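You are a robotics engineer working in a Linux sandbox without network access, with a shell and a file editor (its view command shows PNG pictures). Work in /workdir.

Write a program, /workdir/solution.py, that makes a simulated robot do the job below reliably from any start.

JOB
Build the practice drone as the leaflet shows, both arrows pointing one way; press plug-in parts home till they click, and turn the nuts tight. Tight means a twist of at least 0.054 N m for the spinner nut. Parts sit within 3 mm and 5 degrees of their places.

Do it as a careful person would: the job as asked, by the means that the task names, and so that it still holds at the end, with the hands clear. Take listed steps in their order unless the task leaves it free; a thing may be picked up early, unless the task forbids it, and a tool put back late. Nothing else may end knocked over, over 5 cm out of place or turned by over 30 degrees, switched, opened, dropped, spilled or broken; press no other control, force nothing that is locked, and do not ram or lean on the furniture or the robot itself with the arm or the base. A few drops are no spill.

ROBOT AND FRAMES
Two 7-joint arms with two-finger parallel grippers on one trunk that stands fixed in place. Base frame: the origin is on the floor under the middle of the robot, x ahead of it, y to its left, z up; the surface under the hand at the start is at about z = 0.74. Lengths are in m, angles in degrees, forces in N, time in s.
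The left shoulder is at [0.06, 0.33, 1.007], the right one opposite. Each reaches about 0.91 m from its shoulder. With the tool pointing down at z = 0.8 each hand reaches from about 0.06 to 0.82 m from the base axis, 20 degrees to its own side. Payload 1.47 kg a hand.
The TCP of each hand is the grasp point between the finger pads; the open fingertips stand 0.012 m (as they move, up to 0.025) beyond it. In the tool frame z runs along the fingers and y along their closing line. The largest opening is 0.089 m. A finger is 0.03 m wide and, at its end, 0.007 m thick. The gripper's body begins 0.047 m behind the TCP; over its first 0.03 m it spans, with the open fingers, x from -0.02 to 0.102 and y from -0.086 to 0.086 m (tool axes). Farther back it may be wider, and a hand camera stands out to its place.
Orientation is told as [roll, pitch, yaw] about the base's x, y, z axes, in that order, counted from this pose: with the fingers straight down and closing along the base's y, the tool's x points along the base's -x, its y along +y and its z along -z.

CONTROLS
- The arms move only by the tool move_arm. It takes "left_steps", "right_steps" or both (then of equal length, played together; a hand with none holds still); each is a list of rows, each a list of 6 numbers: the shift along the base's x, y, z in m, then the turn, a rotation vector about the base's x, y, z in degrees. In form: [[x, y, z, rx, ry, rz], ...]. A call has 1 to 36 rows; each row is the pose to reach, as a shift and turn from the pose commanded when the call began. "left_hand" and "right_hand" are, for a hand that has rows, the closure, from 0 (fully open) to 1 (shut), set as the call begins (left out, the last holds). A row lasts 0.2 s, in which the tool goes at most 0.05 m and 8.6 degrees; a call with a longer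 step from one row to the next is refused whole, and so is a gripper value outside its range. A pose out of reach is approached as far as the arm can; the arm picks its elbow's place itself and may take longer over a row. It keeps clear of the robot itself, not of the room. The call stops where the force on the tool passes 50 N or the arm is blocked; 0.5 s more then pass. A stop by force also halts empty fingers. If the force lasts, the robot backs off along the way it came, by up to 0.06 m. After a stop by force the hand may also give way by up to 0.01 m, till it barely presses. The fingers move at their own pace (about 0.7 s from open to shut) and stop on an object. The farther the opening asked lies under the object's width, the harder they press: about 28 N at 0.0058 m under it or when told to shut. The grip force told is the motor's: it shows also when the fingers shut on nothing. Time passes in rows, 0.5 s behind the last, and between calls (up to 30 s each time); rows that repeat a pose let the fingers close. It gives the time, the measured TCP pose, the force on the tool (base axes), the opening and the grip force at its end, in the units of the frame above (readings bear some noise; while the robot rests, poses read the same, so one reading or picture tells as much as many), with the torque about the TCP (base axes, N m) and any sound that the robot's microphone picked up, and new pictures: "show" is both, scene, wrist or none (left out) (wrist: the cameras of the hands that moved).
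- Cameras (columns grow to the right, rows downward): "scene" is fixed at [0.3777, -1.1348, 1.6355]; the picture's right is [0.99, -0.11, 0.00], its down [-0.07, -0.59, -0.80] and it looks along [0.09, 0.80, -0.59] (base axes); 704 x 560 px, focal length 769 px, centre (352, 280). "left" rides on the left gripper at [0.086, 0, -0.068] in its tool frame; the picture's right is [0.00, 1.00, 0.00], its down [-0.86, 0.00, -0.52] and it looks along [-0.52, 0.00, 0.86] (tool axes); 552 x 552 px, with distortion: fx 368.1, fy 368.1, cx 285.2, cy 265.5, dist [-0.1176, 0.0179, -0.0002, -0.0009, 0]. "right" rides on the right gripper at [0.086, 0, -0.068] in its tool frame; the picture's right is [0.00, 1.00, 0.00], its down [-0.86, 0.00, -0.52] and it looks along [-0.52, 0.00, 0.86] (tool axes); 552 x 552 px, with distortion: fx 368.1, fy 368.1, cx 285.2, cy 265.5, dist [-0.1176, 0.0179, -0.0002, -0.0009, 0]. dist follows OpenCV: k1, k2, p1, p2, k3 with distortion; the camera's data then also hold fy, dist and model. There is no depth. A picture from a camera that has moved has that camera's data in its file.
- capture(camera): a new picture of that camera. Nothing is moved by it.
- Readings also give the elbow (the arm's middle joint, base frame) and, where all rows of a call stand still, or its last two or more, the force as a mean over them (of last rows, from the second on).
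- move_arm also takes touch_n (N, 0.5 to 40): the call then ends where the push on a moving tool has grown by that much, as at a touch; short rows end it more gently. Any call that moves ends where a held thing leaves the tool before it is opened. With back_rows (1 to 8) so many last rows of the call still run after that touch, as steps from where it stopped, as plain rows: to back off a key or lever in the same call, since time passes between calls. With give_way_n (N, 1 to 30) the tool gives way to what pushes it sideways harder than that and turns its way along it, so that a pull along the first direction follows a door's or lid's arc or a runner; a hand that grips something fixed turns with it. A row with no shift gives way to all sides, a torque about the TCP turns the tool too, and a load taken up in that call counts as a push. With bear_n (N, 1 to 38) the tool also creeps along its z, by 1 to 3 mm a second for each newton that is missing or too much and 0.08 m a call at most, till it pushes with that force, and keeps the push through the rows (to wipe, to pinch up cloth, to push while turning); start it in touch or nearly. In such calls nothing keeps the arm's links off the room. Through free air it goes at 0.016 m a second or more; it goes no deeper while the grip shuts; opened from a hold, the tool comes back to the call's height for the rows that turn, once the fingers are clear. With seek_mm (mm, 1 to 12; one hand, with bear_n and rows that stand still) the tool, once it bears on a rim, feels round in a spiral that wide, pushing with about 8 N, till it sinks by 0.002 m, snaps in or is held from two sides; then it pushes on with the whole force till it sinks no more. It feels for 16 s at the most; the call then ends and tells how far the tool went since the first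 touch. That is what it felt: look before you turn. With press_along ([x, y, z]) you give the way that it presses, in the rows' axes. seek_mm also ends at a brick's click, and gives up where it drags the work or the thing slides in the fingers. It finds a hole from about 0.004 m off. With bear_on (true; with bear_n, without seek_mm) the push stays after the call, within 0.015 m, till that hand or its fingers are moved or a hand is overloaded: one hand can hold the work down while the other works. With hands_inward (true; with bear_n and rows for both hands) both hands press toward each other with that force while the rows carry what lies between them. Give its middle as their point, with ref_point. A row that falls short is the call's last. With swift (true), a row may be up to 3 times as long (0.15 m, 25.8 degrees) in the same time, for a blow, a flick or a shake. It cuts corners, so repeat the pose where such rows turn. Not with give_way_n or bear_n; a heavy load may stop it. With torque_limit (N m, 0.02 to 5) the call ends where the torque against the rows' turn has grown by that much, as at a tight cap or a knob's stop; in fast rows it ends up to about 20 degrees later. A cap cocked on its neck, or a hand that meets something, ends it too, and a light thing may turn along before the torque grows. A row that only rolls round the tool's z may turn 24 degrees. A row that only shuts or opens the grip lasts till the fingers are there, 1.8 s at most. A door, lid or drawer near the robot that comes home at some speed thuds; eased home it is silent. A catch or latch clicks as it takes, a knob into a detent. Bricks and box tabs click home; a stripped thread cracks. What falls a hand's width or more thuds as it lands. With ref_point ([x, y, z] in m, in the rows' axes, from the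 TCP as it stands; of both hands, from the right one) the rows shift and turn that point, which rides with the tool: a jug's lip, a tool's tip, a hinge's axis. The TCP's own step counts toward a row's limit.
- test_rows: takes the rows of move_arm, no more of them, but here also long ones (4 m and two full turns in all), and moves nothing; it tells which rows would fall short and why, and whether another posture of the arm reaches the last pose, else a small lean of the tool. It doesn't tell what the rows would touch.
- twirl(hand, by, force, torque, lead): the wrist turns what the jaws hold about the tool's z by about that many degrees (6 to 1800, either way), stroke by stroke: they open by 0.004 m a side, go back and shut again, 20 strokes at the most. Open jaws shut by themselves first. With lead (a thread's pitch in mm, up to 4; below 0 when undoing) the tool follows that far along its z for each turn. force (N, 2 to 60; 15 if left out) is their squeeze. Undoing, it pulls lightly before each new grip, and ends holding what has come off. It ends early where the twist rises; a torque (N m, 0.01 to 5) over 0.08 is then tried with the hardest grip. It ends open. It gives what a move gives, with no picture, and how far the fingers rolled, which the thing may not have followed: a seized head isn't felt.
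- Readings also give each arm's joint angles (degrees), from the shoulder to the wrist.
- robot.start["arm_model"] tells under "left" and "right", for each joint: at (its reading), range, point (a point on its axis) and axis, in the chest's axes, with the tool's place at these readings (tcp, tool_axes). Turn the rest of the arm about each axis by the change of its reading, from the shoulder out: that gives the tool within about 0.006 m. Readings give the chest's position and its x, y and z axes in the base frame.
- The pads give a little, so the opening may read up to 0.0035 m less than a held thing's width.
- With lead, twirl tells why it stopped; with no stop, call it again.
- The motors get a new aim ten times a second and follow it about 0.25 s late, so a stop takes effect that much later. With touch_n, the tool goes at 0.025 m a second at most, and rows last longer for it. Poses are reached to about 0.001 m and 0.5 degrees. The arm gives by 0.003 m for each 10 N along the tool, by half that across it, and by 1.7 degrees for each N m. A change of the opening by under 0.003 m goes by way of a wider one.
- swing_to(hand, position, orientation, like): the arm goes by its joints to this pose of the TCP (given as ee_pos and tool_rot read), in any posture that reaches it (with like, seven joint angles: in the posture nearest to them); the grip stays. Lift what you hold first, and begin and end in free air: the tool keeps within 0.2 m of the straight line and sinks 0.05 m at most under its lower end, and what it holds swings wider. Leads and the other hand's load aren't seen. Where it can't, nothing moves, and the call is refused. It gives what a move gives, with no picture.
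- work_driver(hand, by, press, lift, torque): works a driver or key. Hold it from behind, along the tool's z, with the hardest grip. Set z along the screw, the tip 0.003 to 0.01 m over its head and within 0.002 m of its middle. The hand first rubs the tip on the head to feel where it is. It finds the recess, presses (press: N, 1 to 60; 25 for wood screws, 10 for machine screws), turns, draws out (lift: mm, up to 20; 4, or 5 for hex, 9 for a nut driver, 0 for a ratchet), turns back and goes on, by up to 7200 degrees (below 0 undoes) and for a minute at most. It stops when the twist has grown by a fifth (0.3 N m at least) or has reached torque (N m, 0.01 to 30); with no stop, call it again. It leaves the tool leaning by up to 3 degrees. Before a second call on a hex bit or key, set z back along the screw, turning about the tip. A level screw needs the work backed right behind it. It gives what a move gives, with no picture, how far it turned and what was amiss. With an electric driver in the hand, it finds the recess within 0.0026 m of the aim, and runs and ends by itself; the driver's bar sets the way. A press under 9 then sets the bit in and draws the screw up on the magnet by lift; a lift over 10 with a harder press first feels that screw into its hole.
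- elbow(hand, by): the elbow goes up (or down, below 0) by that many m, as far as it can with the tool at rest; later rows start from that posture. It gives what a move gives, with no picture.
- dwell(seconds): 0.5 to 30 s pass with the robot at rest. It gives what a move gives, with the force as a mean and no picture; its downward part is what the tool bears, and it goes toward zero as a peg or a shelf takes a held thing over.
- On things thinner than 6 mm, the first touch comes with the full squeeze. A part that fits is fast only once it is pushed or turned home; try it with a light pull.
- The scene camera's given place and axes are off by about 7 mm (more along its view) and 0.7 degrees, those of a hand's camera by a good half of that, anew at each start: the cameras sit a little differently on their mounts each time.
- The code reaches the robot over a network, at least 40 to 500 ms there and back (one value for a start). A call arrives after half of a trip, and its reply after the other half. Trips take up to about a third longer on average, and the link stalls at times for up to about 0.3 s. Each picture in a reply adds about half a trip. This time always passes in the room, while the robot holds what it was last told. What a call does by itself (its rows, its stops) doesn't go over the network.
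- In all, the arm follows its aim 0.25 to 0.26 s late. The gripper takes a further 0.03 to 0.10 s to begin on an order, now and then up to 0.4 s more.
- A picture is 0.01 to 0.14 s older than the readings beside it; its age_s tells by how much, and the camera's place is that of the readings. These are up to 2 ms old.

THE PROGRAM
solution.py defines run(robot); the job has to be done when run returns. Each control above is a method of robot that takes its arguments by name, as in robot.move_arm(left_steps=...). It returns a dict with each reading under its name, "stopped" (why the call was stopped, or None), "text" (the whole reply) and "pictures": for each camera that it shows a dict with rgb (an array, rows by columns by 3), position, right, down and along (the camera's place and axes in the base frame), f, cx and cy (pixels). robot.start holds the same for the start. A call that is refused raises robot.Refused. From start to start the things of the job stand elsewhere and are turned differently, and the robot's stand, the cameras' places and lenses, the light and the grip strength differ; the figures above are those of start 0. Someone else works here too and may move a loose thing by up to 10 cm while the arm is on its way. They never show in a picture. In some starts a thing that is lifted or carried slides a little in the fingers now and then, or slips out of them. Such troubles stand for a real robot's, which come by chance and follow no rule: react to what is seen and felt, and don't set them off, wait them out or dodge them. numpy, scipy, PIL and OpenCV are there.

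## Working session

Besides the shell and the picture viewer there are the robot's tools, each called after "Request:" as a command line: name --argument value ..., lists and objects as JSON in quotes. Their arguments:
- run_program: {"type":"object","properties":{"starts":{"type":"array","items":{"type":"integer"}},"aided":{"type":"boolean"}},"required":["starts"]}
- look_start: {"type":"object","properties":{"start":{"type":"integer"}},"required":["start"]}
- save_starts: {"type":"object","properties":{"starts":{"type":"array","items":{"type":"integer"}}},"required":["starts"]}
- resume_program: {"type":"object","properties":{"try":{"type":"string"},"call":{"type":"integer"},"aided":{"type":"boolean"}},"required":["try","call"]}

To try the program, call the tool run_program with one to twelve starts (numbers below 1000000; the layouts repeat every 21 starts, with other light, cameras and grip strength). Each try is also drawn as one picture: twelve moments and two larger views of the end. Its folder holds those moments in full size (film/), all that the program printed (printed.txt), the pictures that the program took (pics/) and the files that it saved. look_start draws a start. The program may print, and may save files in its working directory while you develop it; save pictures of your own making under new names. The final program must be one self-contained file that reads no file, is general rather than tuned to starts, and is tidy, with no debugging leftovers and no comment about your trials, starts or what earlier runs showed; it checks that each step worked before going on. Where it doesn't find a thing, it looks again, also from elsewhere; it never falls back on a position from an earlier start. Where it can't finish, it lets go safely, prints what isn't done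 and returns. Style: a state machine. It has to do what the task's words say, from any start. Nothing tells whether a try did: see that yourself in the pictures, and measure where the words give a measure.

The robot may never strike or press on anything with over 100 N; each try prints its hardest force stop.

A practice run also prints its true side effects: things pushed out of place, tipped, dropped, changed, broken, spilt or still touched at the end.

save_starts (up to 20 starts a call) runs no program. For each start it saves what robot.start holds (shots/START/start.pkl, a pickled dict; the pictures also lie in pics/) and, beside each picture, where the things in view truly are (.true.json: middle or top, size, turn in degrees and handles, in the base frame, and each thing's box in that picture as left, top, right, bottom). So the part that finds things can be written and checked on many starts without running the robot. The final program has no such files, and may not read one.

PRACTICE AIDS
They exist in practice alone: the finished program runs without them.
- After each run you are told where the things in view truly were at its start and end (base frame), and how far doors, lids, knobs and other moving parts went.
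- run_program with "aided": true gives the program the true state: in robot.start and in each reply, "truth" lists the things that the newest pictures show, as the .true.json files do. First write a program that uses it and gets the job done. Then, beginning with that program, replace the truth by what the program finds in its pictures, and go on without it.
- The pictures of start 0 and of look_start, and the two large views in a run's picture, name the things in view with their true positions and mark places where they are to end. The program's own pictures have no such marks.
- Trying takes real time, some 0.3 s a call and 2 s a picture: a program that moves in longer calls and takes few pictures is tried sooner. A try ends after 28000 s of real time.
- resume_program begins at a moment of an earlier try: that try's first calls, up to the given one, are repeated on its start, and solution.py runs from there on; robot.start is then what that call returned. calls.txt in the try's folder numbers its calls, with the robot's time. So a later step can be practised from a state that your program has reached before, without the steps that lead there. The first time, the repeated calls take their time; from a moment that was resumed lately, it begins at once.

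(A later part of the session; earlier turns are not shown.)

Request:
run_program --starts '[84,85,87,88,92,95,96,114]' --aided false

```text
start 84: the program ran to its end; ended at 2198 s after 664 calls; force stops 0; side effects: none; picture: runs/040_start84/film.png
truly, at the start (base frame, m): practice drone frame middle [0.551, 0.032, 0.761], turned 179.0 degrees; black propeller middle [0.612, 0.5, 0.761], turned 15.0 degrees; orange propeller middle [0.639, 0.395, 0.761], turned 15.0 degrees; black propeller middle [0.626, 0.448, 0.761], turned 15.0 degrees; orange propeller middle [0.653, 0.343, 0.761], turned 15.0 degrees; red motor middle [0.35, 0.47, 0.763], turned -163.0 degrees; green motor middle [0.46, 0.542, 0.763], turned -59.0 degrees; blue motor middle [0.602, 0.261, 0.763], turned -10.0 degrees; yellow motor middle [0.399, 0.606, 0.763], turned -96.0 degrees; spinner nut middle [0.392, -0.101, 0.751], turned 153.0 degrees; spinner nut middle [0.401, 0.048, 0.751], turned -93.0 degrees; spinner nut middle [0.365, -0.371, 0.751], turned -77.0 degrees; spinner nut middle [0.475, -0.283, 0.759], turned 132.0 degrees; flight controller middle [0.409, -0.439, 0.749], turned -69.0 degrees; white canopy middle [0.736, -0.418, 0.753], turned -136.0 degrees; flight battery middle [0.604, -0.191, 0.752], turned 95.0 degrees
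truly, at the end (base frame, m): practice drone frame middle [0.551, 0.034, 0.761], turned 179.0 degrees; black propeller middle [0.446, 0.142, 0.805], turned 33.0 degrees; orange propeller middle [0.658, 0.139, 0.805], turned -44.0 degrees; black propeller middle [0.655, -0.073, 0.805], turned 16.0 degrees; orange propeller middle [0.443, -0.071, 0.805], turned -41.0 degrees; red motor middle [0.655, -0.073, 0.794], turned 60.0 degrees; green motor middle [0.443, -0.07, 0.794], turned -120.0 degrees; blue motor middle [0.446, 0.142, 0.794], turned -4.0 degrees; yellow motor middle [0.658, 0.139, 0.794], turned -179.0 degrees; spinner nut middle [0.658, 0.139, 0.821], turned 143.0 degrees; spinner nut middle [0.446, 0.142, 0.821], turned -110.0 degrees; spinner nut middle [0.655, -0.073, 0.821], turned -27.0 degrees; spinner nut middle [0.443, -0.07, 0.821], turned 148.0 degrees; white canopy middle [0.55, -0.013, 0.783], turned -1.0 degrees; flight battery middle [0.551, 0.064, 0.783], turned 179.0 degrees; antenna mast middle [0.552, 0.12, 0.802], turned -78.0 degrees
Trying again: the battery has moved
Trying again: the battery has moved
The drone is built.
done 16/16 sim 2198.0 real 1644

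start 85: the program ran to its end; ended at 2012 s after 600 calls; force stops 0; side effects: none; picture: runs/040_start85/film.png
truly, at the start (base frame, m): practice drone frame middle [0.615, 0.173, 0.761], turned -128.0 degrees; black propeller middle [0.575, 0.578, 0.761], turned 18.0 degrees; orange propeller middle [0.609, 0.476, 0.761], turned 18.0 degrees; black propeller middle [0.592, 0.527, 0.761], turned 18.0 degrees; orange propeller middle [0.626, 0.424, 0.761], turned 18.0 degrees; red motor middle [0.533, 0.65, 0.763], turned 70.0 degrees; green motor middle [0.366, 0.51, 0.763], turned -134.0 degrees; blue motor middle [0.406, 0.294, 0.763], turned -143.0 degrees; yellow motor middle [0.474, 0.38, 0.763], turned -74.0 degrees; spinner nut middle [0.672, -0.144, 0.751], turned -83.0 degrees; spinner nut middle [0.37, -0.203, 0.759], turned 108.0 degrees; spinner nut middle [0.717, -0.364, 0.751], turned 74.0 degrees; spinner nut middle [0.575, -0.317, 0.751], turned -26.0 degrees; flight controller middle [0.397, 0.02, 0.749], turned -35.0 degrees; white canopy middle [0.622, -0.252, 0.753], turned 11.0 degrees; flight battery middle [0.593, -0.107, 0.752], turned -151.0 degrees
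truly, at the end (base frame, m): practice drone frame middle [0.521, 0.037, 0.761], turned -127.0 degrees; black propeller middle [0.67, 0.057, 0.805], turned -72.0 degrees; orange propeller middle [0.501, 0.186, 0.805], turned 4.0 degrees; black propeller middle [0.372, 0.018, 0.805], turned -91.0 degrees; orange propeller middle [0.541, -0.111, 0.805], turned 8.0 degrees; red motor middle [0.67, 0.057, 0.794], turned -6.0 degrees; green motor middle [0.541, -0.111, 0.794], turned 172.0 degrees; blue motor middle [0.372, 0.017, 0.794], turned 174.0 degrees; yellow motor middle [0.501, 0.186, 0.794], turned -127.0 degrees; spinner nut middle [0.501, 0.186, 0.821], turned -42.0 degrees; spinner nut middle [0.67, 0.057, 0.821], turned 140.0 degrees; spinner nut middle [0.372, 0.017, 0.821], turned 150.0 degrees; spinner nut middle [0.541, -0.111, 0.821], turned 5.0 degrees; white canopy middle [0.558, 0.009, 0.783], turned 53.0 degrees; flight battery middle [0.497, 0.055, 0.782], turned -128.0 degrees; antenna mast middle [0.453, 0.089, 0.802], turned -121.0 degrees
Trying again: the spinner nut has moved
The drone is built.
done 16/16 sim 2011.8 real 1570

start 87: the program ran to its end; ended at 2008 s after 647 calls; force stops 0; side effects: none; picture: runs/040_start87/film.png
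truly, at the start (base frame, m): practice drone frame middle [0.665, -0.02, 0.761], turned -98.0 degrees; black propeller middle [0.721, 0.326, 0.761], turned -27.0 degrees; orange propeller middle [0.673, 0.229, 0.761], turned -27.0 degrees; black propeller middle [0.697, 0.277, 0.761], turned -27.0 degrees; orange propeller middle [0.649, 0.181, 0.761], turned -27.0 degrees; red motor middle [0.407, 0.252, 0.763], turned -31.0 degrees; green motor middle [0.545, 0.294, 0.763], turned 86.0 degrees; blue motor middle [0.427, 0.398, 0.763], turned -55.0 degrees; yellow motor middle [0.716, 0.489, 0.763], turned 134.0 degrees; spinner nut middle [0.707, -0.191, 0.751], turned 43.0 degrees; spinner nut middle [0.445, -0.155, 0.751], turned -4.0 degrees; spinner nut middle [0.398, -0.295, 0.751], turned 53.0 degrees; spinner nut middle [0.438, -0.529, 0.751], turned 104.0 degrees; flight controller middle [0.667, -0.374, 0.749], turned -54.0 degrees; white canopy middle [0.606, -0.222, 0.753], turned -106.0 degrees; flight battery middle [0.752, -0.248, 0.752], turned -97.0 degrees
truly, at the end (base frame, m): practice drone frame middle [0.573, 0.012, 0.761], turned -99.0 degrees; black propeller middle [0.695, 0.099, 0.805], turned -1.0 degrees; orange propeller middle [0.486, 0.133, 0.805], turned 41.0 degrees; red motor middle [0.695, 0.099, 0.794], turned -37.0 degrees; yellow motor middle [0.486, 0.133, 0.794], turned 83.0 degrees; spinner nut middle [0.695, 0.099, 0.821], turned 81.0 degrees; white canopy middle [0.62, 0.004, 0.783], turned -99.0 degrees; flight battery middle [0.544, 0.016, 0.782], turned -99.0 degrees; antenna mast middle [0.489, 0.025, 0.802], turned -168.0 degrees; small parts holder middle [0.505, -0.385, 0.75], turned -90.0 degrees
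The drone is built.
done 16/16 sim 2008.3 real 1541

start 88: the program ran to its end; ended at 2224 s after 736 calls; force stops 0; side effects: none; picture: runs/040_start88/film.png
truly, at the start (base frame, m): practice drone frame middle [0.63, 0.041, 0.761], turned 84.0 degrees; black propeller middle [0.704, 0.459, 0.761], turned 0.0 degrees; orange propeller middle [0.705, 0.351, 0.761], turned 0.0 degrees; black propeller middle [0.704, 0.405, 0.761], turned 0.0 degrees; orange propeller middle [0.705, 0.297, 0.761], turned 0.0 degrees; red motor middle [0.403, 0.089, 0.763], turned -168.0 degrees; green motor middle [0.645, 0.595, 0.763], turned 76.0 degrees; blue motor middle [0.404, 0.214, 0.763], turned 115.0 degrees; yellow motor middle [0.584, 0.215, 0.763], turned -145.0 degrees; spinner nut middle [0.359, -0.258, 0.751], turned 167.0 degrees; spinner nut middle [0.438, -0.127, 0.751], turned -98.0 degrees; spinner nut middle [0.576, -0.146, 0.751], turned 170.0 degrees; spinner nut middle [0.697, -0.33, 0.751], turned -62.0 degrees; flight controller middle [0.44, -0.254, 0.757], turned -150.0 degrees; white canopy middle [0.66, -0.152, 0.753], turned 100.0 degrees; flight battery middle [0.704, -0.234, 0.752], turned 66.0 degrees
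truly, at the end (base frame, m): practice drone frame middle [0.542, 0.063, 0.761], turned 75.0 degrees; black propeller middle [0.672, 0.138, 0.805], turned -60.0 degrees; orange propeller middle [0.468, 0.193, 0.805], turned 29.0 degrees; black propeller middle [0.412, -0.011, 0.805], turned -62.0 degrees; orange propeller middle [0.617, -0.067, 0.805], turned 51.0 degrees; red motor middle [0.412, -0.011, 0.794], turned -163.0 degrees; green motor middle [0.468, 0.193, 0.794], turned 15.0 degrees; blue motor middle [0.673, 0.138, 0.794], turned 136.0 degrees; yellow motor middle [0.617, -0.067, 0.794], turned -163.0 degrees; spinner nut middle [0.617, -0.067, 0.821], turned 169.0 degrees; spinner nut middle [0.468, 0.193, 0.821], turned -56.0 degrees; spinner nut middle [0.673, 0.138, 0.821], turned -154.0 degrees; spinner nut middle [0.412, -0.011, 0.821], turned -19.0 degrees; white canopy middle [0.497, 0.076, 0.783], turned 75.0 degrees; flight battery middle [0.571, 0.055, 0.782], turned 74.0 degrees; antenna mast middle [0.625, 0.041, 0.802], turned -139.0 degrees
Trying again: the red motor has slipped out
Trying again: the spinner nut has moved
Trying again: the spinner nut is not where it was
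The drone is built.
done 16/16 sim 2224.2 real 1712

start 92: the program ran to its end; ended at 2105 s after 629 calls; force stops 0; side effects: none; picture: runs/040_start92/film.png
truly, at the start (base frame, m): practice drone frame middle [0.563, 0.099, 0.761], turned -82.0 degrees; black propeller middle [0.664, 0.46, 0.761], turned 7.0 degrees; orange propeller middle [0.677, 0.353, 0.761], turned 7.0 degrees; black propeller middle [0.67, 0.407, 0.761], turned 7.0 degrees; orange propeller middle [0.683, 0.299, 0.761], turned 7.0 degrees; red motor middle [0.39, 0.099, 0.763], turned 21.0 degrees; green motor middle [0.721, 0.549, 0.763], turned 20.0 degrees; blue motor middle [0.448, 0.394, 0.771], turned -124.0 degrees; yellow motor middle [0.384, 0.163, 0.763], turned 143.0 degrees; spinner nut middle [0.516, -0.128, 0.751], turned 74.0 degrees; spinner nut middle [0.621, -0.262, 0.751], turned 25.0 degrees; spinner nut middle [0.439, -0.281, 0.759], turned 61.0 degrees; spinner nut middle [0.501, -0.075, 0.751], turned -130.0 degrees; flight controller middle [0.481, -0.477, 0.749], turned 151.0 degrees; white canopy middle [0.721, -0.186, 0.753], turned -160.0 degrees; flight battery middle [0.785, -0.088, 0.752], turned -149.0 degrees
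truly, at the end (base frame, m): practice drone frame middle [0.532, 0.083, 0.761], turned -92.0 degrees; black propeller middle [0.641, 0.186, 0.805], turned -47.0 degrees; orange propeller middle [0.429, 0.193, 0.805], turned 42.0 degrees; black propeller middle [0.423, -0.02, 0.805], turned -52.0 degrees; orange propeller middle [0.635, -0.026, 0.805], turned 42.0 degrees; red motor middle [0.641, 0.186, 0.794], turned 30.0 degrees; green motor middle [0.635, -0.026, 0.794], turned -30.0 degrees; blue motor middle [0.423, -0.02, 0.794], turned -151.0 degrees; yellow motor middle [0.429, 0.192, 0.794], turned 148.0 degrees; spinner nut middle [0.429, 0.192, 0.821], turned 102.0 degrees; spinner nut middle [0.423, -0.02, 0.821], turned 67.0 degrees; spinner nut middle [0.635, -0.026, 0.821], turned 63.0 degrees; spinner nut middle [0.641, 0.186, 0.821], turned -97.0 degrees; white canopy middle [0.579, 0.082, 0.783], turned -91.0 degrees; flight battery middle [0.502, 0.084, 0.783], turned 88.0 degrees; antenna mast middle [0.446, 0.086, 0.802], turned -86.0 degrees
The drone is built.
done 16/16 sim 2104.9 real 1558

start 95: the program ran to its end; ended at 2212 s after 723 calls; force stops 0; side effects: none; picture: runs/040_start95/film.png
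truly, at the start (base frame, m): practice drone frame middle [0.71, 0.1, 0.761], turned 130.0 degrees; black propeller middle [0.7, 0.507, 0.761], turned 17.0 degrees; orange propeller middle [0.731, 0.404, 0.761], turned 17.0 degrees; black propeller middle [0.716, 0.455, 0.761], turned 17.0 degrees; orange propeller middle [0.747, 0.352, 0.761], turned 17.0 degrees; red motor middle [0.602, 0.37, 0.763], turned 38.0 degrees; green motor middle [0.58, 0.593, 0.763], turned 97.0 degrees; blue motor middle [0.505, 0.087, 0.763], turned -82.0 degrees; yellow motor middle [0.455, 0.368, 0.763], turned 150.0 degrees; spinner nut middle [0.559, -0.372, 0.751], turned 46.0 degrees; spinner nut middle [0.501, -0.384, 0.751], turned 23.0 degrees; spinner nut middle [0.502, 0.022, 0.751], turned 9.0 degrees; spinner nut middle [0.464, -0.052, 0.751], turned -108.0 degrees; flight controller middle [0.514, -0.22, 0.757], turned -139.0 degrees; white canopy middle [0.676, -0.238, 0.753], turned -136.0 degrees; flight battery middle [0.757, -0.145, 0.752], turned -179.0 degrees
truly, at the end (base frame, m): practice drone frame middle [0.575, 0.01, 0.761], turned 89.0 degrees; black propeller middle [0.682, 0.115, 0.805], turned -43.0 degrees; orange propeller middle [0.47, 0.116, 0.805], turned 41.0 degrees; black propeller middle [0.468, -0.095, 0.805], turned -37.0 degrees; orange propeller middle [0.68, -0.097, 0.805], turned 4.0 degrees; red motor middle [0.468, -0.095, 0.794], turned -28.0 degrees; green motor middle [0.47, 0.117, 0.794], turned 31.0 degrees; blue motor middle [0.682, 0.115, 0.794], turned -90.0 degrees; yellow motor middle [0.68, -0.097, 0.794], turned 31.0 degrees; spinner nut middle [0.68, -0.097, 0.821], turned 150.0 degrees; spinner nut middle [0.468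, -0.095, 0.821], turned 54.0 degrees; spinner nut middle [0.47, 0.117, 0.821], turned 24.0 degrees; spinner nut middle [0.682, 0.115, 0.821], turned -113.0 degrees; white canopy middle [0.528, 0.01, 0.783], turned -90.0 degrees; flight battery middle [0.605, 0.01, 0.783], turned 89.0 degrees; antenna mast middle [0.661, 0.009, 0.802], turned -85.0 degrees
Trying again: stopped in row 5 (left hand): the held thing left the tool; the commanded pose is now the measured one
The drone is built.
done 16/16 sim 2211.5 real 1694

start 96: the program ran to its end; ended at 2227 s after 739 calls; force stops 1, the hardest at 50 N; side effects: none; picture: runs/040_start96/film.png
truly, at the start (base frame, m): practice drone frame middle [0.535, 0.001, 0.761], turned -85.0 degrees; black propeller middle [0.602, 0.414, 0.761], turned -1.0 degrees; orange propeller middle [0.601, 0.306, 0.761], turned -1.0 degrees; black propeller middle [0.602, 0.36, 0.761], turned -1.0 degrees; orange propeller middle [0.6, 0.252, 0.761], turned -1.0 degrees; red motor middle [0.514, 0.509, 0.763], turned 95.0 degrees; green motor middle [0.446, 0.175, 0.763], turned -2.0 degrees; blue motor middle [0.604, 0.184, 0.763], turned -107.0 degrees; yellow motor middle [0.76, 0.39, 0.763], turned -2.0 degrees; spinner nut middle [0.363, -0.462, 0.751], turned -135.0 degrees; spinner nut middle [0.362, -0.302, 0.751], turned 101.0 degrees; spinner nut middle [0.351, -0.07, 0.751], turned -79.0 degrees; spinner nut middle [0.533, -0.182, 0.751], turned 24.0 degrees; flight controller middle [0.355, -0.237, 0.749], turned -63.0 degrees; white canopy middle [0.651, -0.468, 0.753], turned 156.0 degrees; flight battery middle [0.664, -0.189, 0.752], turned 93.0 degrees
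truly, at the end (base frame, m): practice drone frame middle [0.536, 0.002, 0.761], turned -86.0 degrees; black propeller middle [0.634, 0.115, 0.805], turned -46.0 degrees; orange propeller middle [0.422, 0.099, 0.805], turned 43.0 degrees; black propeller middle [0.438, -0.112, 0.805], turned -42.0 degrees; orange propeller middle [0.65, -0.095, 0.805], turned 1.0 degrees; red motor middle [0.633, 0.115, 0.794], turned 36.0 degrees; green motor middle [0.65, -0.096, 0.794], turned -26.0 degrees; blue motor middle [0.438, -0.112, 0.794], turned -143.0 degrees; yellow motor middle [0.422, 0.099, 0.794], turned -26.0 degrees; spinner nut middle [0.438, -0.112, 0.821], turned 22.0 degrees; spinner nut middle [0.633, 0.115, 0.821], turned 151.0 degrees; spinner nut middle [0.422, 0.099, 0.821], turned 45.0 degrees; spinner nut middle [0.65, -0.096, 0.821], turned 28.0 degrees; white canopy middle [0.583, 0.005, 0.783], turned 94.0 degrees; flight battery middle [0.506, -0.001, 0.783], turned 94.0 degrees; antenna mast middle [0.45, -0.005, 0.802], turned -43.0 degrees
Trying again: the antenna mast has moved
Trying again: the antenna mast has moved
Trying again: the spinner nut is not where it was
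The drone is built.
done 16/16 sim 2227.0 real 1701

start 114: the program ran to its end; ended at 2579 s after 816 calls; force stops 1, the hardest at 50 N; side effects: none; picture: runs/040_start114/film.png
truly, at the start (base frame, m): practice drone frame middle [0.66, 0.1, 0.761], turned -90.0 degrees; black propeller middle [0.712, 0.487, 0.761], turned -10.0 degrees; orange propeller middle [0.692, 0.381, 0.761], turned -10.0 degrees; black propeller middle [0.702, 0.434, 0.761], turned -10.0 degrees; orange propeller middle [0.682, 0.328, 0.761], turned -10.0 degrees; red motor middle [0.495, 0.218, 0.771], turned 174.0 degrees; green motor middle [0.607, 0.615, 0.763], turned 173.0 degrees; blue motor middle [0.538, 0.553, 0.763], turned 86.0 degrees; yellow motor middle [0.598, 0.262, 0.763], turned 67.0 degrees; spinner nut middle [0.746, -0.075, 0.751], turned 84.0 degrees; spinner nut middle [0.665, -0.384, 0.751], turned -159.0 degrees; spinner nut middle [0.694, -0.19, 0.751], turned 87.0 degrees; spinner nut middle [0.594, -0.076, 0.751], turned 112.0 degrees; flight controller middle [0.813, -0.188, 0.749], turned -19.0 degrees; white canopy middle [0.769, -0.27, 0.753], turned 9.0 degrees; flight battery middle [0.737, -0.37, 0.752], turned -33.0 degrees
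truly, at the end (base frame, m): practice drone frame middle [0.566, 0.022, 0.761], turned -89.0 degrees; black propeller middle [0.671, 0.128, 0.805], turned -45.0 degrees; orange propeller middle [0.459, 0.127, 0.805], turned 45.0 degrees; black propeller middle [0.461, -0.086, 0.805], turned -40.0 degrees; orange propeller middle [0.672, -0.084, 0.805], turned -7.0 degrees; red motor middle [0.671, 0.129, 0.794], turned -148.0 degrees; green motor middle [0.673, -0.083, 0.794], turned 91.0 degrees; blue motor middle [0.461, -0.085, 0.794], turned 32.0 degrees; yellow motor middle [0.459, 0.127, 0.794], turned 32.0 degrees; spinner nut middle [0.459, 0.127, 0.821], turned 125.0 degrees; spinner nut middle [0.461, -0.085, 0.821], turned -42.0 degrees; spinner nut middle [0.671, 0.129, 0.821], turned 123.0 degrees; spinner nut middle [0.673, -0.083, 0.821], turned 115.0 degrees; white canopy middle [0.613, 0.022, 0.783], turned 91.0 degrees; flight battery middle [0.536, 0.021, 0.783], turned -89.0 degrees; antenna mast middle [0.48, 0.021, 0.802], turned -118.0 degrees
Trying again: the spinner nut has moved
Trying again: the spinner nut is not where it was
Trying again: stopped in row 20 (right hand): the held thing left the tool; the commanded pose is now the measured one
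The drone is built.
done 16/16 sim 2578.7 real 1853
```

```bash
cd /workdir && ls runs | tail -12 && diff -r src tmp/src_040 | head -5; wc -l src/*.py; grep -h "passed its limit" runs/040*/printed.txt | head; ls runs/040_start96 | head
```

```text
038_start26
038_start30
038_start38
039_start21
040_start114
040_start84
040_start85
040_start87
040_start88
040_start92
040_start95
040_start96
   100 src/00_head.py
    98 src/10_solids.py
   123 src/15_parts.py
   209 src/20_vision.py
   227 src/25_find.py
    94 src/27_nut.py
   125 src/30_space.py
   262 src/40_arm.py
   235 src/50_plan.py
   709 src/60_job.py
  2182 total
calls.txt
film
film.png
pics
printed.txt
solution.py
state_0061.pkz
state_0089.pkz
state_0115.pkz
state_0141.pkz
```

```bash
cd /workdir && grep -n -i "force" runs/040_start96/calls.txt | head -10; grep -n -i "stop" runs/040_start96/printed.txt | grep -v genexpr | cut -c1-200 | head -30
```

```text
(no output)
```

```bash
cd /workdir && python dev/last.py 040_start87 040_start96 040_start114 2>&1 | tail -3; cat dev/last.py | head -20
```

```text
import sys,pickle,cv2,numpy as np
ims=[]
for r in sys.argv[1:]:
    f=open(f'/workdir/runs/{r}/views.pkl','rb');L=[]
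    while True:
        try: L=L[-1:]+[pickle.load(f)]
        except EOFError: break
    ims.append(np.hstack([cv2.imdecode(d['pic']['rgb'],1)[:,:,::-1] for d in L]))
cv2.imwrite('/workdir/tmp/p.png',np.vstack(ims))
```

View /workdir/tmp/p.png

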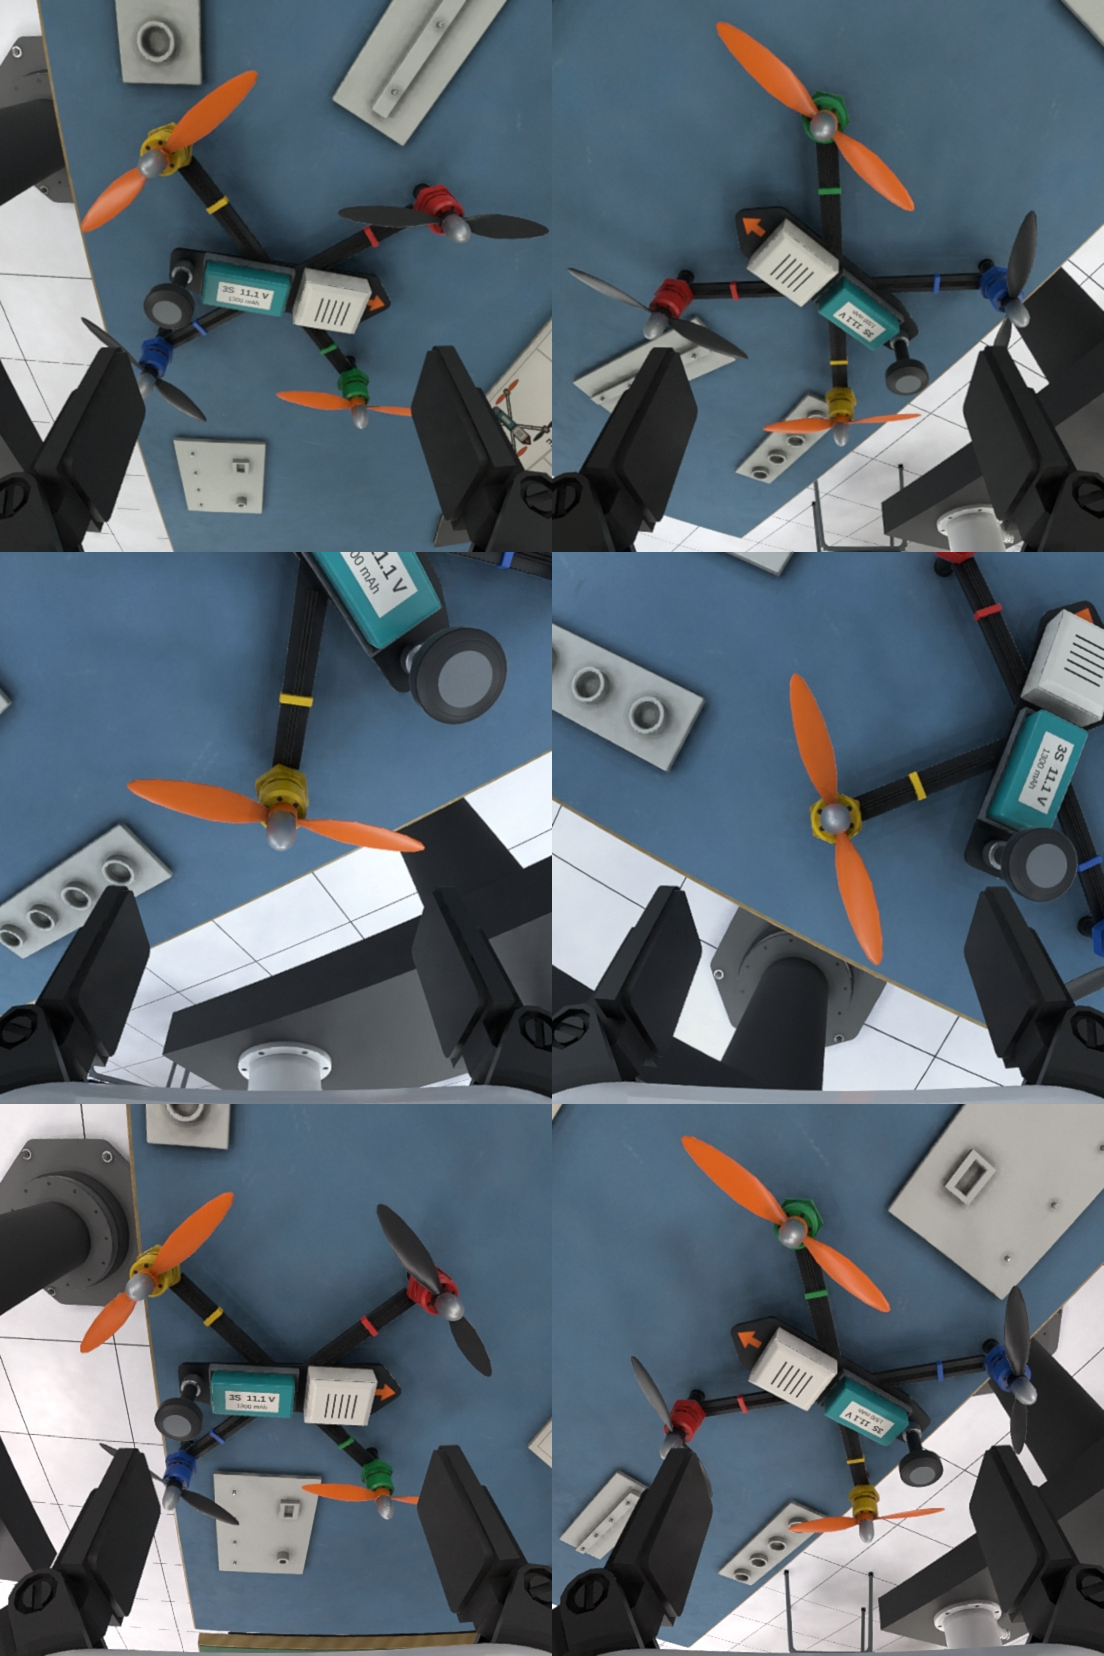

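```bash
cd /workdir && tail -5 runs/040_start96/calls.txt | cut -c1-250; tail -8 runs/040_start96/printed.txt | cut -c1-250; grep -c . runs/040_start96/printed.txt; grep -n -i "limit\|50" runs/040_start96/printed.txt | grep -i "limit" | cut -c1-200 | head
```

```text
735 2217.5 s move_arm
736 2218.5 s move_arm
737 2219.3 s move_arm
738 2223.8 s move_arm
739 2227.0 s swing_to
Trying again: the antenna mast has moved
Trying again: the antenna mast has moved
Trying again: the spinner nut is not where it was
The drone is built.
done 16/16 sim 2227.0 real 1701
5
```

```bash
cd /workdir && ls runs/040_start96 | grep -v state_ ; for r in 96 114; do f=$(ls runs/040_start$r/*.txt runs/040_start$r/*.log 2>/dev/null); grep -l "passed its limit" $f; grep -h -B3 -A2 "passed its limit" $f | grep -v genexpr | cut -c1-330 | head -16; done
```

```text
calls.txt
film
film.png
pics
printed.txt
solution.py
trace.txt
views.pkl
runs/040_start96/trace.txt
  500 1168.3 l twirl {'by': 900, 'force': 12, 'torque': 0.08, 'lead': 0.8} [630.9 114.9 100.3] y164.2 t0.1 F[ 0.   0.2 -0.6] w15.7 J=[  16   90  -11   56 -168] ['pop'] it has come off its thread and is still held {'fingers rolled': 170.0, 'strokes': 2}
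  501 1169.7 l move_3 {'hand': 0.73} [631.3 114.6 100.3] y164.1 t0.4 F[-0.4  0.  -0.9] w23.9 J=[  26   89  -18   58 -164]   
  502 1170.5 l move_1  [630.3 114.2  97.9] y164.1 t0.3 F[0.2 0.3 0.3] w23.9 J=[  26   90  -18   57 -164]   
  503 1201.2 l twirl {'by': 900, 'force': 12, 'torque': 0.08, 'lead': 0.8} [630.9 115.2  98.2] y-25.9 t0.6 F[ 0.1  0.5 -0.3] w16.5 J=[ 1 91  0 54 -5]  the force on the tool passed its limit at 50 N (the readings are from after the stop) {'stops so far': '1, the hardest at 50 N', 'fingers rolled': 370.0, 'strokes': 3}
  504 1202.6 l move_3 {'hand': 0.73} [630.7 114.8  97.8] y-26.0 t0.5 F[0.  0.1 0.6] w23.6 J=[ 1 91  0 54 -5]   {'stops so far': '1, the hardest at 50 N'}
  505 1203.4 l move_1  [630.8 114.9  97.9] y-26.0 t0.3 F[-0.1 -0.4 -0.1] w23.6 J=[ 1 90  0 55 -5]   {'stops so far': '1, the hardest at 50 N'}
runs/040_start114/trace.txt
  792 2404.8 r twirl {'by': 900, 'force': 12, 'torque': 0.08, 'lead': 0.8} [458.8 126.5 100.9] y18.0 t0.3 F[ 0.6 -0.1  1.2] w15.7 J=[11 92 -8 54 36] ['pop'] it has come off its thread and is still held {'fingers rolled': 208.0, 'strokes': 3}
  793 2406.4 r move_3 {'hand': 0.73} [458.8 126.5 100.9] y17.8 t0.3 F[ 0.7 -0.1 -1.1] w23.7 J=[11 92 -8 54 36]   
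  794 2407.4 r move_1  [458.9 126.8  98.5] y17.8 t0.2 F[-1.1  0.4  0.5] w23.7 J=[11 92 -8 55 36]   
  795 2441.2 r twirl {'by': 900, 'force': 12, 'torque': 0.08, 'lead': 0.8} [458.5 126.7  97.6] y47.5 t0.4 F[ 0.5  0.1 -0.4] w15.3 J=[ 16  91 -12  56   9]  the force on the tool passed its limit at 50 N (the readings are from after the stop) {'stops so far': '1, the hardest at 50 N', 'fingers rolled': 510.0, 'strokes': 4}
  796 2442.8 r move_3 {'hand': 0.73} [458.2 126.8  97.7] y47.4 t0.3 F[ 0.3 -0.3 -0.1] w24.1 J=[ 16  91 -12  56   9]   {'stops so far': '1, the hardest at 50 N'}
  797 2443.8 r move_1  [458.3 127.2  98.9] y47.4 t0.3 F[ 0.4 -0.1  0.2] w24.1 J=[ 16  91 -12  56   9]   {'stops so far': '1, the hardest at 50 N'}
```

```bash
cd /workdir && cat src/00_head.py && sed -n 1,330p src/60_job.py
```

```text
"""Builds the practice drone with two arms, guided by the hand cameras.

The job is a state machine (class Job). It surveys the table, calibrates both hand
cameras on the drone's frame and brings the frame into reach if need be. Each part
then goes through find, plan, grasp, carry, insert (or screw) and check, in the
leaflet's order. A part that lies, is too far off or has shifted in the fingers is
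stood on a free spot first.

Poses are 4x4 matrices in the base frame; lengths are in metres, angles in degrees.
"""
import contextlib
import functools
import itertools
import re
from collections import namedtuple

import cv2
import numpy as np
from scipy.optimize import least_squares
from scipy.spatial import ConvexHull
from scipy.spatial.transform import Rotation

MM = 0.001
TABLE = 0.74
HANDS = ("left", "right")
X, Y, Z = np.eye(3)


# ---------------------------------------------------------------- geometry

def shift(offset):
    pose = np.eye(4)
    pose[:3, 3] = offset
    return pose


def turn(vector):
    pose = np.eye(4)
    pose[:3, :3] = cv2.Rodrigues(np.radians(np.asarray(vector, float)))[0]
    return pose


def inverse(pose):
    back = np.eye(4)
    back[:3, :3] = pose[:3, :3].T
    back[:3, 3] = -pose[:3, :3].T @ pose[:3, 3]
    return back


def apply(pose, points):
    return np.asarray(points) @ pose[:3, :3].T + pose[:3, 3]


def place(pose):
    return pose[:3, 3].copy()


def moved_to(pose, position):
    return shift(position - place(pose)) @ pose


def raised(pose, height):
    return shift(Z * height) @ pose


def nudged(pose, step):
    """The pose shifted by step[:3] and turned about its own origin by step[3:]."""
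    return moved_to(turn(step[3:]) @ pose, place(pose) + step[:3])


def step_between(start, end):
    spin = Rotation.from_matrix(end[:3, :3] @ start[:3, :3].T).as_rotvec(degrees=True)
    return np.r_[place(end) - place(start), spin]


def length(vector):
    return np.linalg.norm(vector, axis=-1)


def unit(vector):
    return vector / np.maximum(length(vector), 1e-12)[..., None]


def bearing(vector):
    return np.degrees(np.arctan2(vector[1], vector[0]))


def wrap(angle, period=360):
    return (angle + period / 2) % period - period / 2


def angle_between(a, b):
    return np.degrees(np.arccos(np.clip(unit(a) @ unit(b), -1, 1)))


def tool_pose(position, heading, lean=0):
    """Fingers down, camera side toward heading; lean swings the fingers that way."""
    return shift(position) @ turn(Z * heading) @ turn(-Y * lean) @ turn(X * 180)


# ---------------------------------------------------------------- the job

SURVEY = [(0.42, 0.60, 0.34, 0, 31), (0.70, 0.52, 0.42, 0, 31), (0.72, 0.31, 0.42, 0, 31), (0.46, 0.45, 0.34, 0, 31),
          (0.47, 0.29, 0.34, 0, 31), (0.42, 0.11, 0.34, 0, 45), (0.70, 0.10, 0.42, 0, 31),
          (0.58, 0.18, 0.42, -90, -5), (0.58, 0.45, 0.42, -90, -5)]  # x, y, distance, heading, lean, for the left hand
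KINDS = [CONTROLLER, BATTERY, *MOTORS.values(), ORANGE_PROPELLER, BLACK_PROPELLER, MAST, CANOPY, NUT]  # the plainest first
HOVER = 32 * MM
HEAVIEST = 1.6  # N; no single part weighs as much
MOST_SETBACKS = MOST_RELAYS = 12  # in one step of the leaflet
MOST_REPAIRS = 3  # of steps that had been done


class GiveUp(Exception):
    """The job can't be finished."""


class Job:
    """The state machine. Each state is a method that returns the next one."""

    def __init__(self, robot):
        self.sounds = []
        self.arms = [Arm(robot, hand, self.sounds) for hand in HANDS]
        self.arm = self.arms[1]
        self.frame = self.ground = None
        self.todo, self.done, self.loose = list(LEAFLET), [], []
        self.part = self.plan = self.view = None
        self.errand = "fit"  # or "aside": what is to happen to self.part
        self.keep_clear = []  # what a part that is put aside has to stay away from
        self.cleared = []  # the parts that were to be put aside, once for each try
        self.covered = []  # points on the table that the drone is to be slid away from
        self.distant = []  # arms, each with a seat that the drone is to be slid toward them for
        self.direct = False  # whether the plan ends at the seat
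        self.held = None  # the pose of the part in the tool's frame
        self.astray = False  # whether the part is away from where it was last seen at rest
        self.seated = False  # whether it has been left in its seat
        self.bumped = False  # whether something was met where nothing was known
        self.latches = {}  # for each plug-in place: whether its catch was last heard to take
        self.setbacks = self.relays = self.repairs = 0

    def run(self):
        state = self.survey
        try:
            while state:
                try:
                    state = state()
                except (Setback, ValueError, IndexError, cv2.error) as setback:  # the latter: pictures that make no sense
                    self.setbacks += 1
                    if self.setbacks > MOST_SETBACKS:
                        raise GiveUp(setback) from setback
                    print(f"Trying again: {setback}")
                    self.bumped |= isinstance(setback, Bump)
                    state = self.recover
        except GiveUp as reason:
            self.abandon(reason)

    # ---- what is where

    @property
    def seat(self):
        return self.frame @ self.todo[0].seat

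    def drone(self, steps, frame=None):
        frame = self.frame if frame is None else frame
        return [Part(FRAME, frame)] + [Part(step.kind, frame @ step.seat) for step in steps]

    def finished(self, frame):
        """The space that the whole drone will take."""
        sweeps = [Seen(SWEEP, frame @ step.seat) for step in LEAFLET if step.kind in PROPELLERS.values()]
        return self.drone(LEAFLET, frame) + sweeps

    def things(self, without=None):
        return self.drone(self.done) + [part for part in self.loose if part is not without]

    def room(self, without=None):
        return Room(self.ground, self.things(without))

    def latched(self):
        """Whether the catch at this step's place holds, by the last sound heard there."""
        where = self.todo[0].arm or self.todo[0].kind
        if self.sounds:
            self.latches[where] = self.sounds[-1] != "pop"
            self.sounds.clear()
        return self.latches.get(where, False)

    def use(self, arm):
        """Only one arm is over the table at a time."""
        if arm is not self.arm:
            self.arm.park()
            self.arm = arm

    def tour(self, offset=0):
        views = []
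        for arm in sorted(self.arms, key=lambda arm: arm is self.arm):
            self.use(arm)
            arm.climb()
            arm.stay(opening=OPEN)
            for x, y, distance, heading, lean in SURVEY:
                arm.swing(aimed_at(np.array([x, (y + offset) * arm.side, TABLE]), distance, heading * arm.side, lean))
                views.append(arm.look())
        return views

    def look_at(self, target, distance, arm=None):
        self.use(arm or min(self.arms, key=lambda arm: arm.distance(target) - 0.1 * (arm is self.arm)))
        room, views = self.room(), []
        for pose in viewpoints(self.arm, target, distance, room, self.things(self.part))[::-1]:
            with contextlib.suppress(FellShort):
                self.arm.travel(pose, room, opening=OPEN)
            views.append(self.arm.look())
        if not views:
            raise Setback("there is no place to look from")
        return views

    def track_frame(self, views, others=()):
        """Corrects the frame's pose by these views; tells whether they show it where it was."""
        hiding = [*self.things(self.part)[1:], *others]
        found = fit(views, FRAME.solids, self.frame, ON_TABLE * [[1], [1], [0.01]], hiding, (14, 7, 3, 2))
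        if found.score < (0.4 if length(place(found.pose) - place(self.frame)) < 2 * MM else 0.55):
            return False
        self.frame = found.pose
        self.done = [self.as_spun(step, views) for step in self.done]
        return True

    def as_spun(self, step, views):
        """The step, with its propeller, if it has one, turned as the views show it: colours suggest, the outline decides."""
        if step.kind not in PROPELLERS.values():
            return step
        poses = [step.seat @ turn(Z * yaw) for yaw in range(0, 180, 3)]
        blades = np.array([(x, y, 4.6) for x in np.r_[-70:-29:5, 30:71:5] for y in (-5, 0, 5)]) * MM
        points = spread(self.frame @ poses, blades)
        votes = sum(levelled(view, evidence(view, step.kind.colour, self.drone([])), points).sum(axis=1) for view in views)
        options, least = [step], max(votes[0] + 10, 5)
        while len(options) < 4 and votes.max() > least:
            options.append(step._replace(seat=poses[votes.argmax()]))
            votes[(votes.argmax() + np.arange(-5, 6)) % len(votes)] = 0

        def merit(option):
            found = self.fit_in_seat(option, views)
            return (found.score - 0.35) * found.count

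        return max(options, key=merit) if len(options) > 1 else step

    def fit_in_seat(self, step, views):
        others = self.drone([other for other in self.done if title(other) != title(step)])
        return fit(views, step.kind.solids, self.frame @ step.seat, IN_SEAT, others, (8, 4, 2))

    def relocate_frame(self):
        """Looks where the frame is now. Returns the views that show it."""
        views = self.look_at(place(self.frame), 0.36)
        if not self.track_frame(views):
            self.frame = next((pose for pose in map(find_frame, self.wider(views)) if pose is not None), self.frame)
            views = self.look_at(place(self.frame), 0.36)
            if not self.track_frame(views):
                raise Setback("the frame is not where it was")
        return views

    def sighting(self, kind, views, centre, half, least=0.55):
        """Where these views show the part at hand, on the table or else on the drone; None if they don't."""
        known = self.things(self.part)
        finds = find(kind, views, known, centre, half, axis=self.part.axis if self.part else Z)
        if not finds or finds[0].score < 0.7:
            heights = TABLE + relief(known)
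            finds += [found for floor in FLOORS for found in find(kind, views, known, centre, half, floor=floor)
                      if under(heights, apply(found.pose, kind.points)).max() > kind.bottom(found.pose) - 8 * MM]
        best = max(finds, key=lambda found: found.score, default=None)
        return best.pose if best and best.score > least else None

    def wider(self, views):
        yield views
        yield self.tour(0.02 * (self.setbacks % 3 - 1))

    # ---- states: getting ready

    def survey(self):
        views = self.tour(-0.02 * self.setbacks)
        for arm in self.arms:
            arm.lens.balance([view for view in views if view.lens is arm.lens])
        frame = find_frame(views)
        if frame is None:
            raise Setback("the frame is not in sight")
        ground = Ground(views, [Part(FRAME, frame)])
        room = Room(ground, [])
        for arm in sorted(self.arms, key=lambda arm: arm is not self.arm):
            self.use(arm)
            for heading, height in (-110, 0.21), (-60, 0.13), (0, 0.21), (60, 0.13), (110, 0.21):
                pose = tool_pose(place(frame) + Z * height, arm.azimuth(place(frame)) + heading)
                while arm.distance(place(pose)) > 0.4 and (arm.strain(pose)[0] == np.inf or room.intrusion(pose, OPEN)[0] > -0.04):
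                    pose = arm.drawn_in(pose, 0.02)
                arm.swing(pose)
                views.append(arm.look())
        found = calibrate(views, frame)
        if found.score < 0.6:
            raise Setback("the pictures of the frame don't agree")
        self.frame = found.pose
        self.take_stock(views, ground.area)
        self.ground = Ground(views, self.things())
        return self.choose

    def take_stock(self, views, area):
        """Finds all the parts that are still to be fitted."""
        self.loose = []
        for kind in KINDS:
            count = sum(step.kind is kind for step in self.todo)
            if count:
                self.loose += [Part(kind, found.pose) for found in find(kind, views, self.things(), *area, count)[:count]]

    def choose(self):
        """Decides what to handle next: the frame, a part that is in the way, or the next part of the leaflet."""
        self.part, self.astray, self.seated = None, False, False
        if not self.todo:
            return self.final_check
        kind = self.todo[0].kind
        spare = 8 * MM if any(step.arm for step in self.done) else 0
        motors_due = self.todo[0].arm and overreach(self.arms, self.frame).min(axis=1).max() > spare
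        far = min(arm.distance(place(self.seat)) for arm in self.arms) > UPRIGHT_REACH + 0.01
        if self.covered or self.distant or motors_due or far:
            return self.slide_frame
        self.part, self.errand, self.keep_clear = self.handiest(kind), "fit", self.finished(self.frame)
        if kind in PROPELLERS.values():
            self.todo[0] = self.turned_clear(self.todo[0])
        hemmed = self.todo[0].arm and next(filter(self.would_be_hemmed_in, self.loose), None)
        if hemmed:
            self.part, self.errand = hemmed, "aside"
            self.cleared.append(hemmed)
        return self.inspect if self.part else self.search

    def turned_clear(self, step):
        """The step, with its propeller so turned that it can be set on and keeps away from the other loose parts."""
        gaps = np.minimum(distance_to(relief([part for part in self.loose if part is not self.part])), 0.04)
        room, options = self.room(self.part), []
        for yaw in sorted(range(-75, 91, 15), key=abs):
            pose = shift(place(step.seat)) @ turn(Z * (ARM_ANGLES[step.arm] - yaw))
            plan = self.part and plan_fitting(self.arms, self.part, self.frame @ pose, room)
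            gap = gaps[relief([Part(step.kind, self.frame @ pose)]) > 0].mean()
            options.append(((max(plan.cost, 30) if plan else 200) + 60 * (abs(yaw) > 45) - round(2000 * gap, 1), pose))
        return step._replace(seat=min(options, key=lambda option: option[0])[1])

    def would_be_hemmed_in(self, part):
        """Whether the next step (for a nut: any later one) would leave little room to pick this part up."""
        step = self.todo[0]
        if part is self.part or length(part.middle - place(self.seat)) > 0.2 or self.cleared.count(part) > 1:
            return False
        coming = self.finished(self.frame) if part.kind is NUT else self.drone([step])
        return not handy(self.arms, part, Room(self.ground, self.things(part) + coming))

    def handiest(self, kind):
        """Of the loose parts of this kind, the one that leaves the best pairing with the seats; after setbacks, another."""
        parts = [part for part in self.loose if part.kind is kind]
        sides = [(self.frame @ step.seat)[1, 3] for step in self.todo if step.kind is kind]
        parts.sort(key=lambda part: part.pose[1, 3])
        return parts[(sorted(sides).index(sides[0]) + self.setbacks // 4) % len(parts)] if parts else None

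    def slide_frame(self):
        """Slides the frame over the table, to bring its sockets into reach or to get at something under it."""
        covered, distant, self.covered, self.distant = self.covered, self.distant, [], []
        goal, blocking = plan_slide(self.arms, self.drone(self.done), self.ground, self.loose, covered, distant)
        if blocking:
            step = step_between(self.frame, goal)
            self.keep_clear = self.finished(goal) + [Part(FRAME, nudged(self.frame, step * k / 8)) for k in range(8)]
            self.part, self.errand = blocking[0], "aside"
            return self.inspect
        self.relocate_frame()
        options = []
        for arm, grip in itertools.product(self.arms, frame_grips()):
            cost = grip.cost
            for frame in self.frame, goal:
                room = Room(self.ground, self.drone([step for step in self.done if step.kind is not BATTERY], frame)[1:] + self.loose)
                cost += awkwardness(arm, frame @ grip.pose, grip.width, room, TABLE)[0]
            options.append(Plan(cost, arm, grip, goal))
        cost, arm, grip, _ = min(options, key=lambda plan: plan.cost)
        if cost == np.inf:
            raise Setback("the frame can't be gripped")
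        self.use(arm)
        arm.travel(raised(self.frame @ grip.pose, CLEAR), self.room(), opening=grip.width + SLACK)
        if not self.track_frame([arm.look()]):
            raise Setback("the frame has moved")
        self.take_hold(self.frame @ grip.pose, grip.width)
        arm.move(goal @ grip.pose, fast=6 * MM)
        self.frame = goal
        self.let_go(grip.width)
        self.relocate_frame()
        return self.choose

    # ---- states: picking a part up

    def search(self):
        """Looks for the part round its last place, then over the whole table; failing that, in its seat or under the drone."""
        step = self.todo[0]
        kind = self.part.kind if self.part else step.kind
        self.loose, self.astray = [part for part in self.loose if part is not self.part], False
        near = self.look_at(self.part.middle if self.part else place(self.frame), 0.36)
        for views in self.wider(near):
            self.track_frame(views)
            wary = views is near and self.setbacks % 3 == 2  # a faint find must not keep the search from going wider
            pose = self.sighting(kind, views, *self.ground.area, 0.72 if wary else 0.55)
            if pose is None:
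                continue
            self.loose.append(Part(kind, pose))
            self.ground.explain(self.loose[-1])
            if kind is not step.kind or tilt(pose) > 10 or length(place(pose) - place(self.seat)) > 4 * MM:
                return self.choose
            if kind in PROPELLERS.values():
                yaw = bearing((inverse(self.frame) @ pose)[:3, 0])
                self.todo[0] = step._replace(seat=shift(place(step.seat)) @ turn(Z * yaw))
            self.part, self.errand = self.loose[-1], "fit"
            return self.regrip
        seen = self.part and self.errand == "fit" and (step if kind is NUT else self.seen_closely(step))
        if seen:
            self.todo[0] = seen
            return self.regrip
        if self.setbacks % 4 == 3:
            self.covered = list(apply(self.frame, np.linspace(-Y, Y, 5) * 0.08))
        raise Setback(f"the {kind.name} is not in sight")

    def future_room(self):
        """The room without the part at hand, and with all that it has to keep clear of."""
        return Room(self.ground, self.things(self.part) + self.keep_clear)

    def make_plan(self):
        part, room, future = self.part, self.room(self.part), self.future_room()
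        fitting = self.errand == "fit"

        def useful(moved):
            return plan_fitting(self.arms, moved, self.seat, room) if fitting else handy(self.arms, moved, future)

        holds = {arm: blade_holds(arm, part, room) for arm in self.arms}
        by_blade = any(holds.values()) and tilt(part.pose) > 12 and self.setbacks % 2
        self.plan = fitting and not by_blade and useful(part)
        self.direct = bool(self.plan)
        if not self.direct:
            if not by_blade:
```

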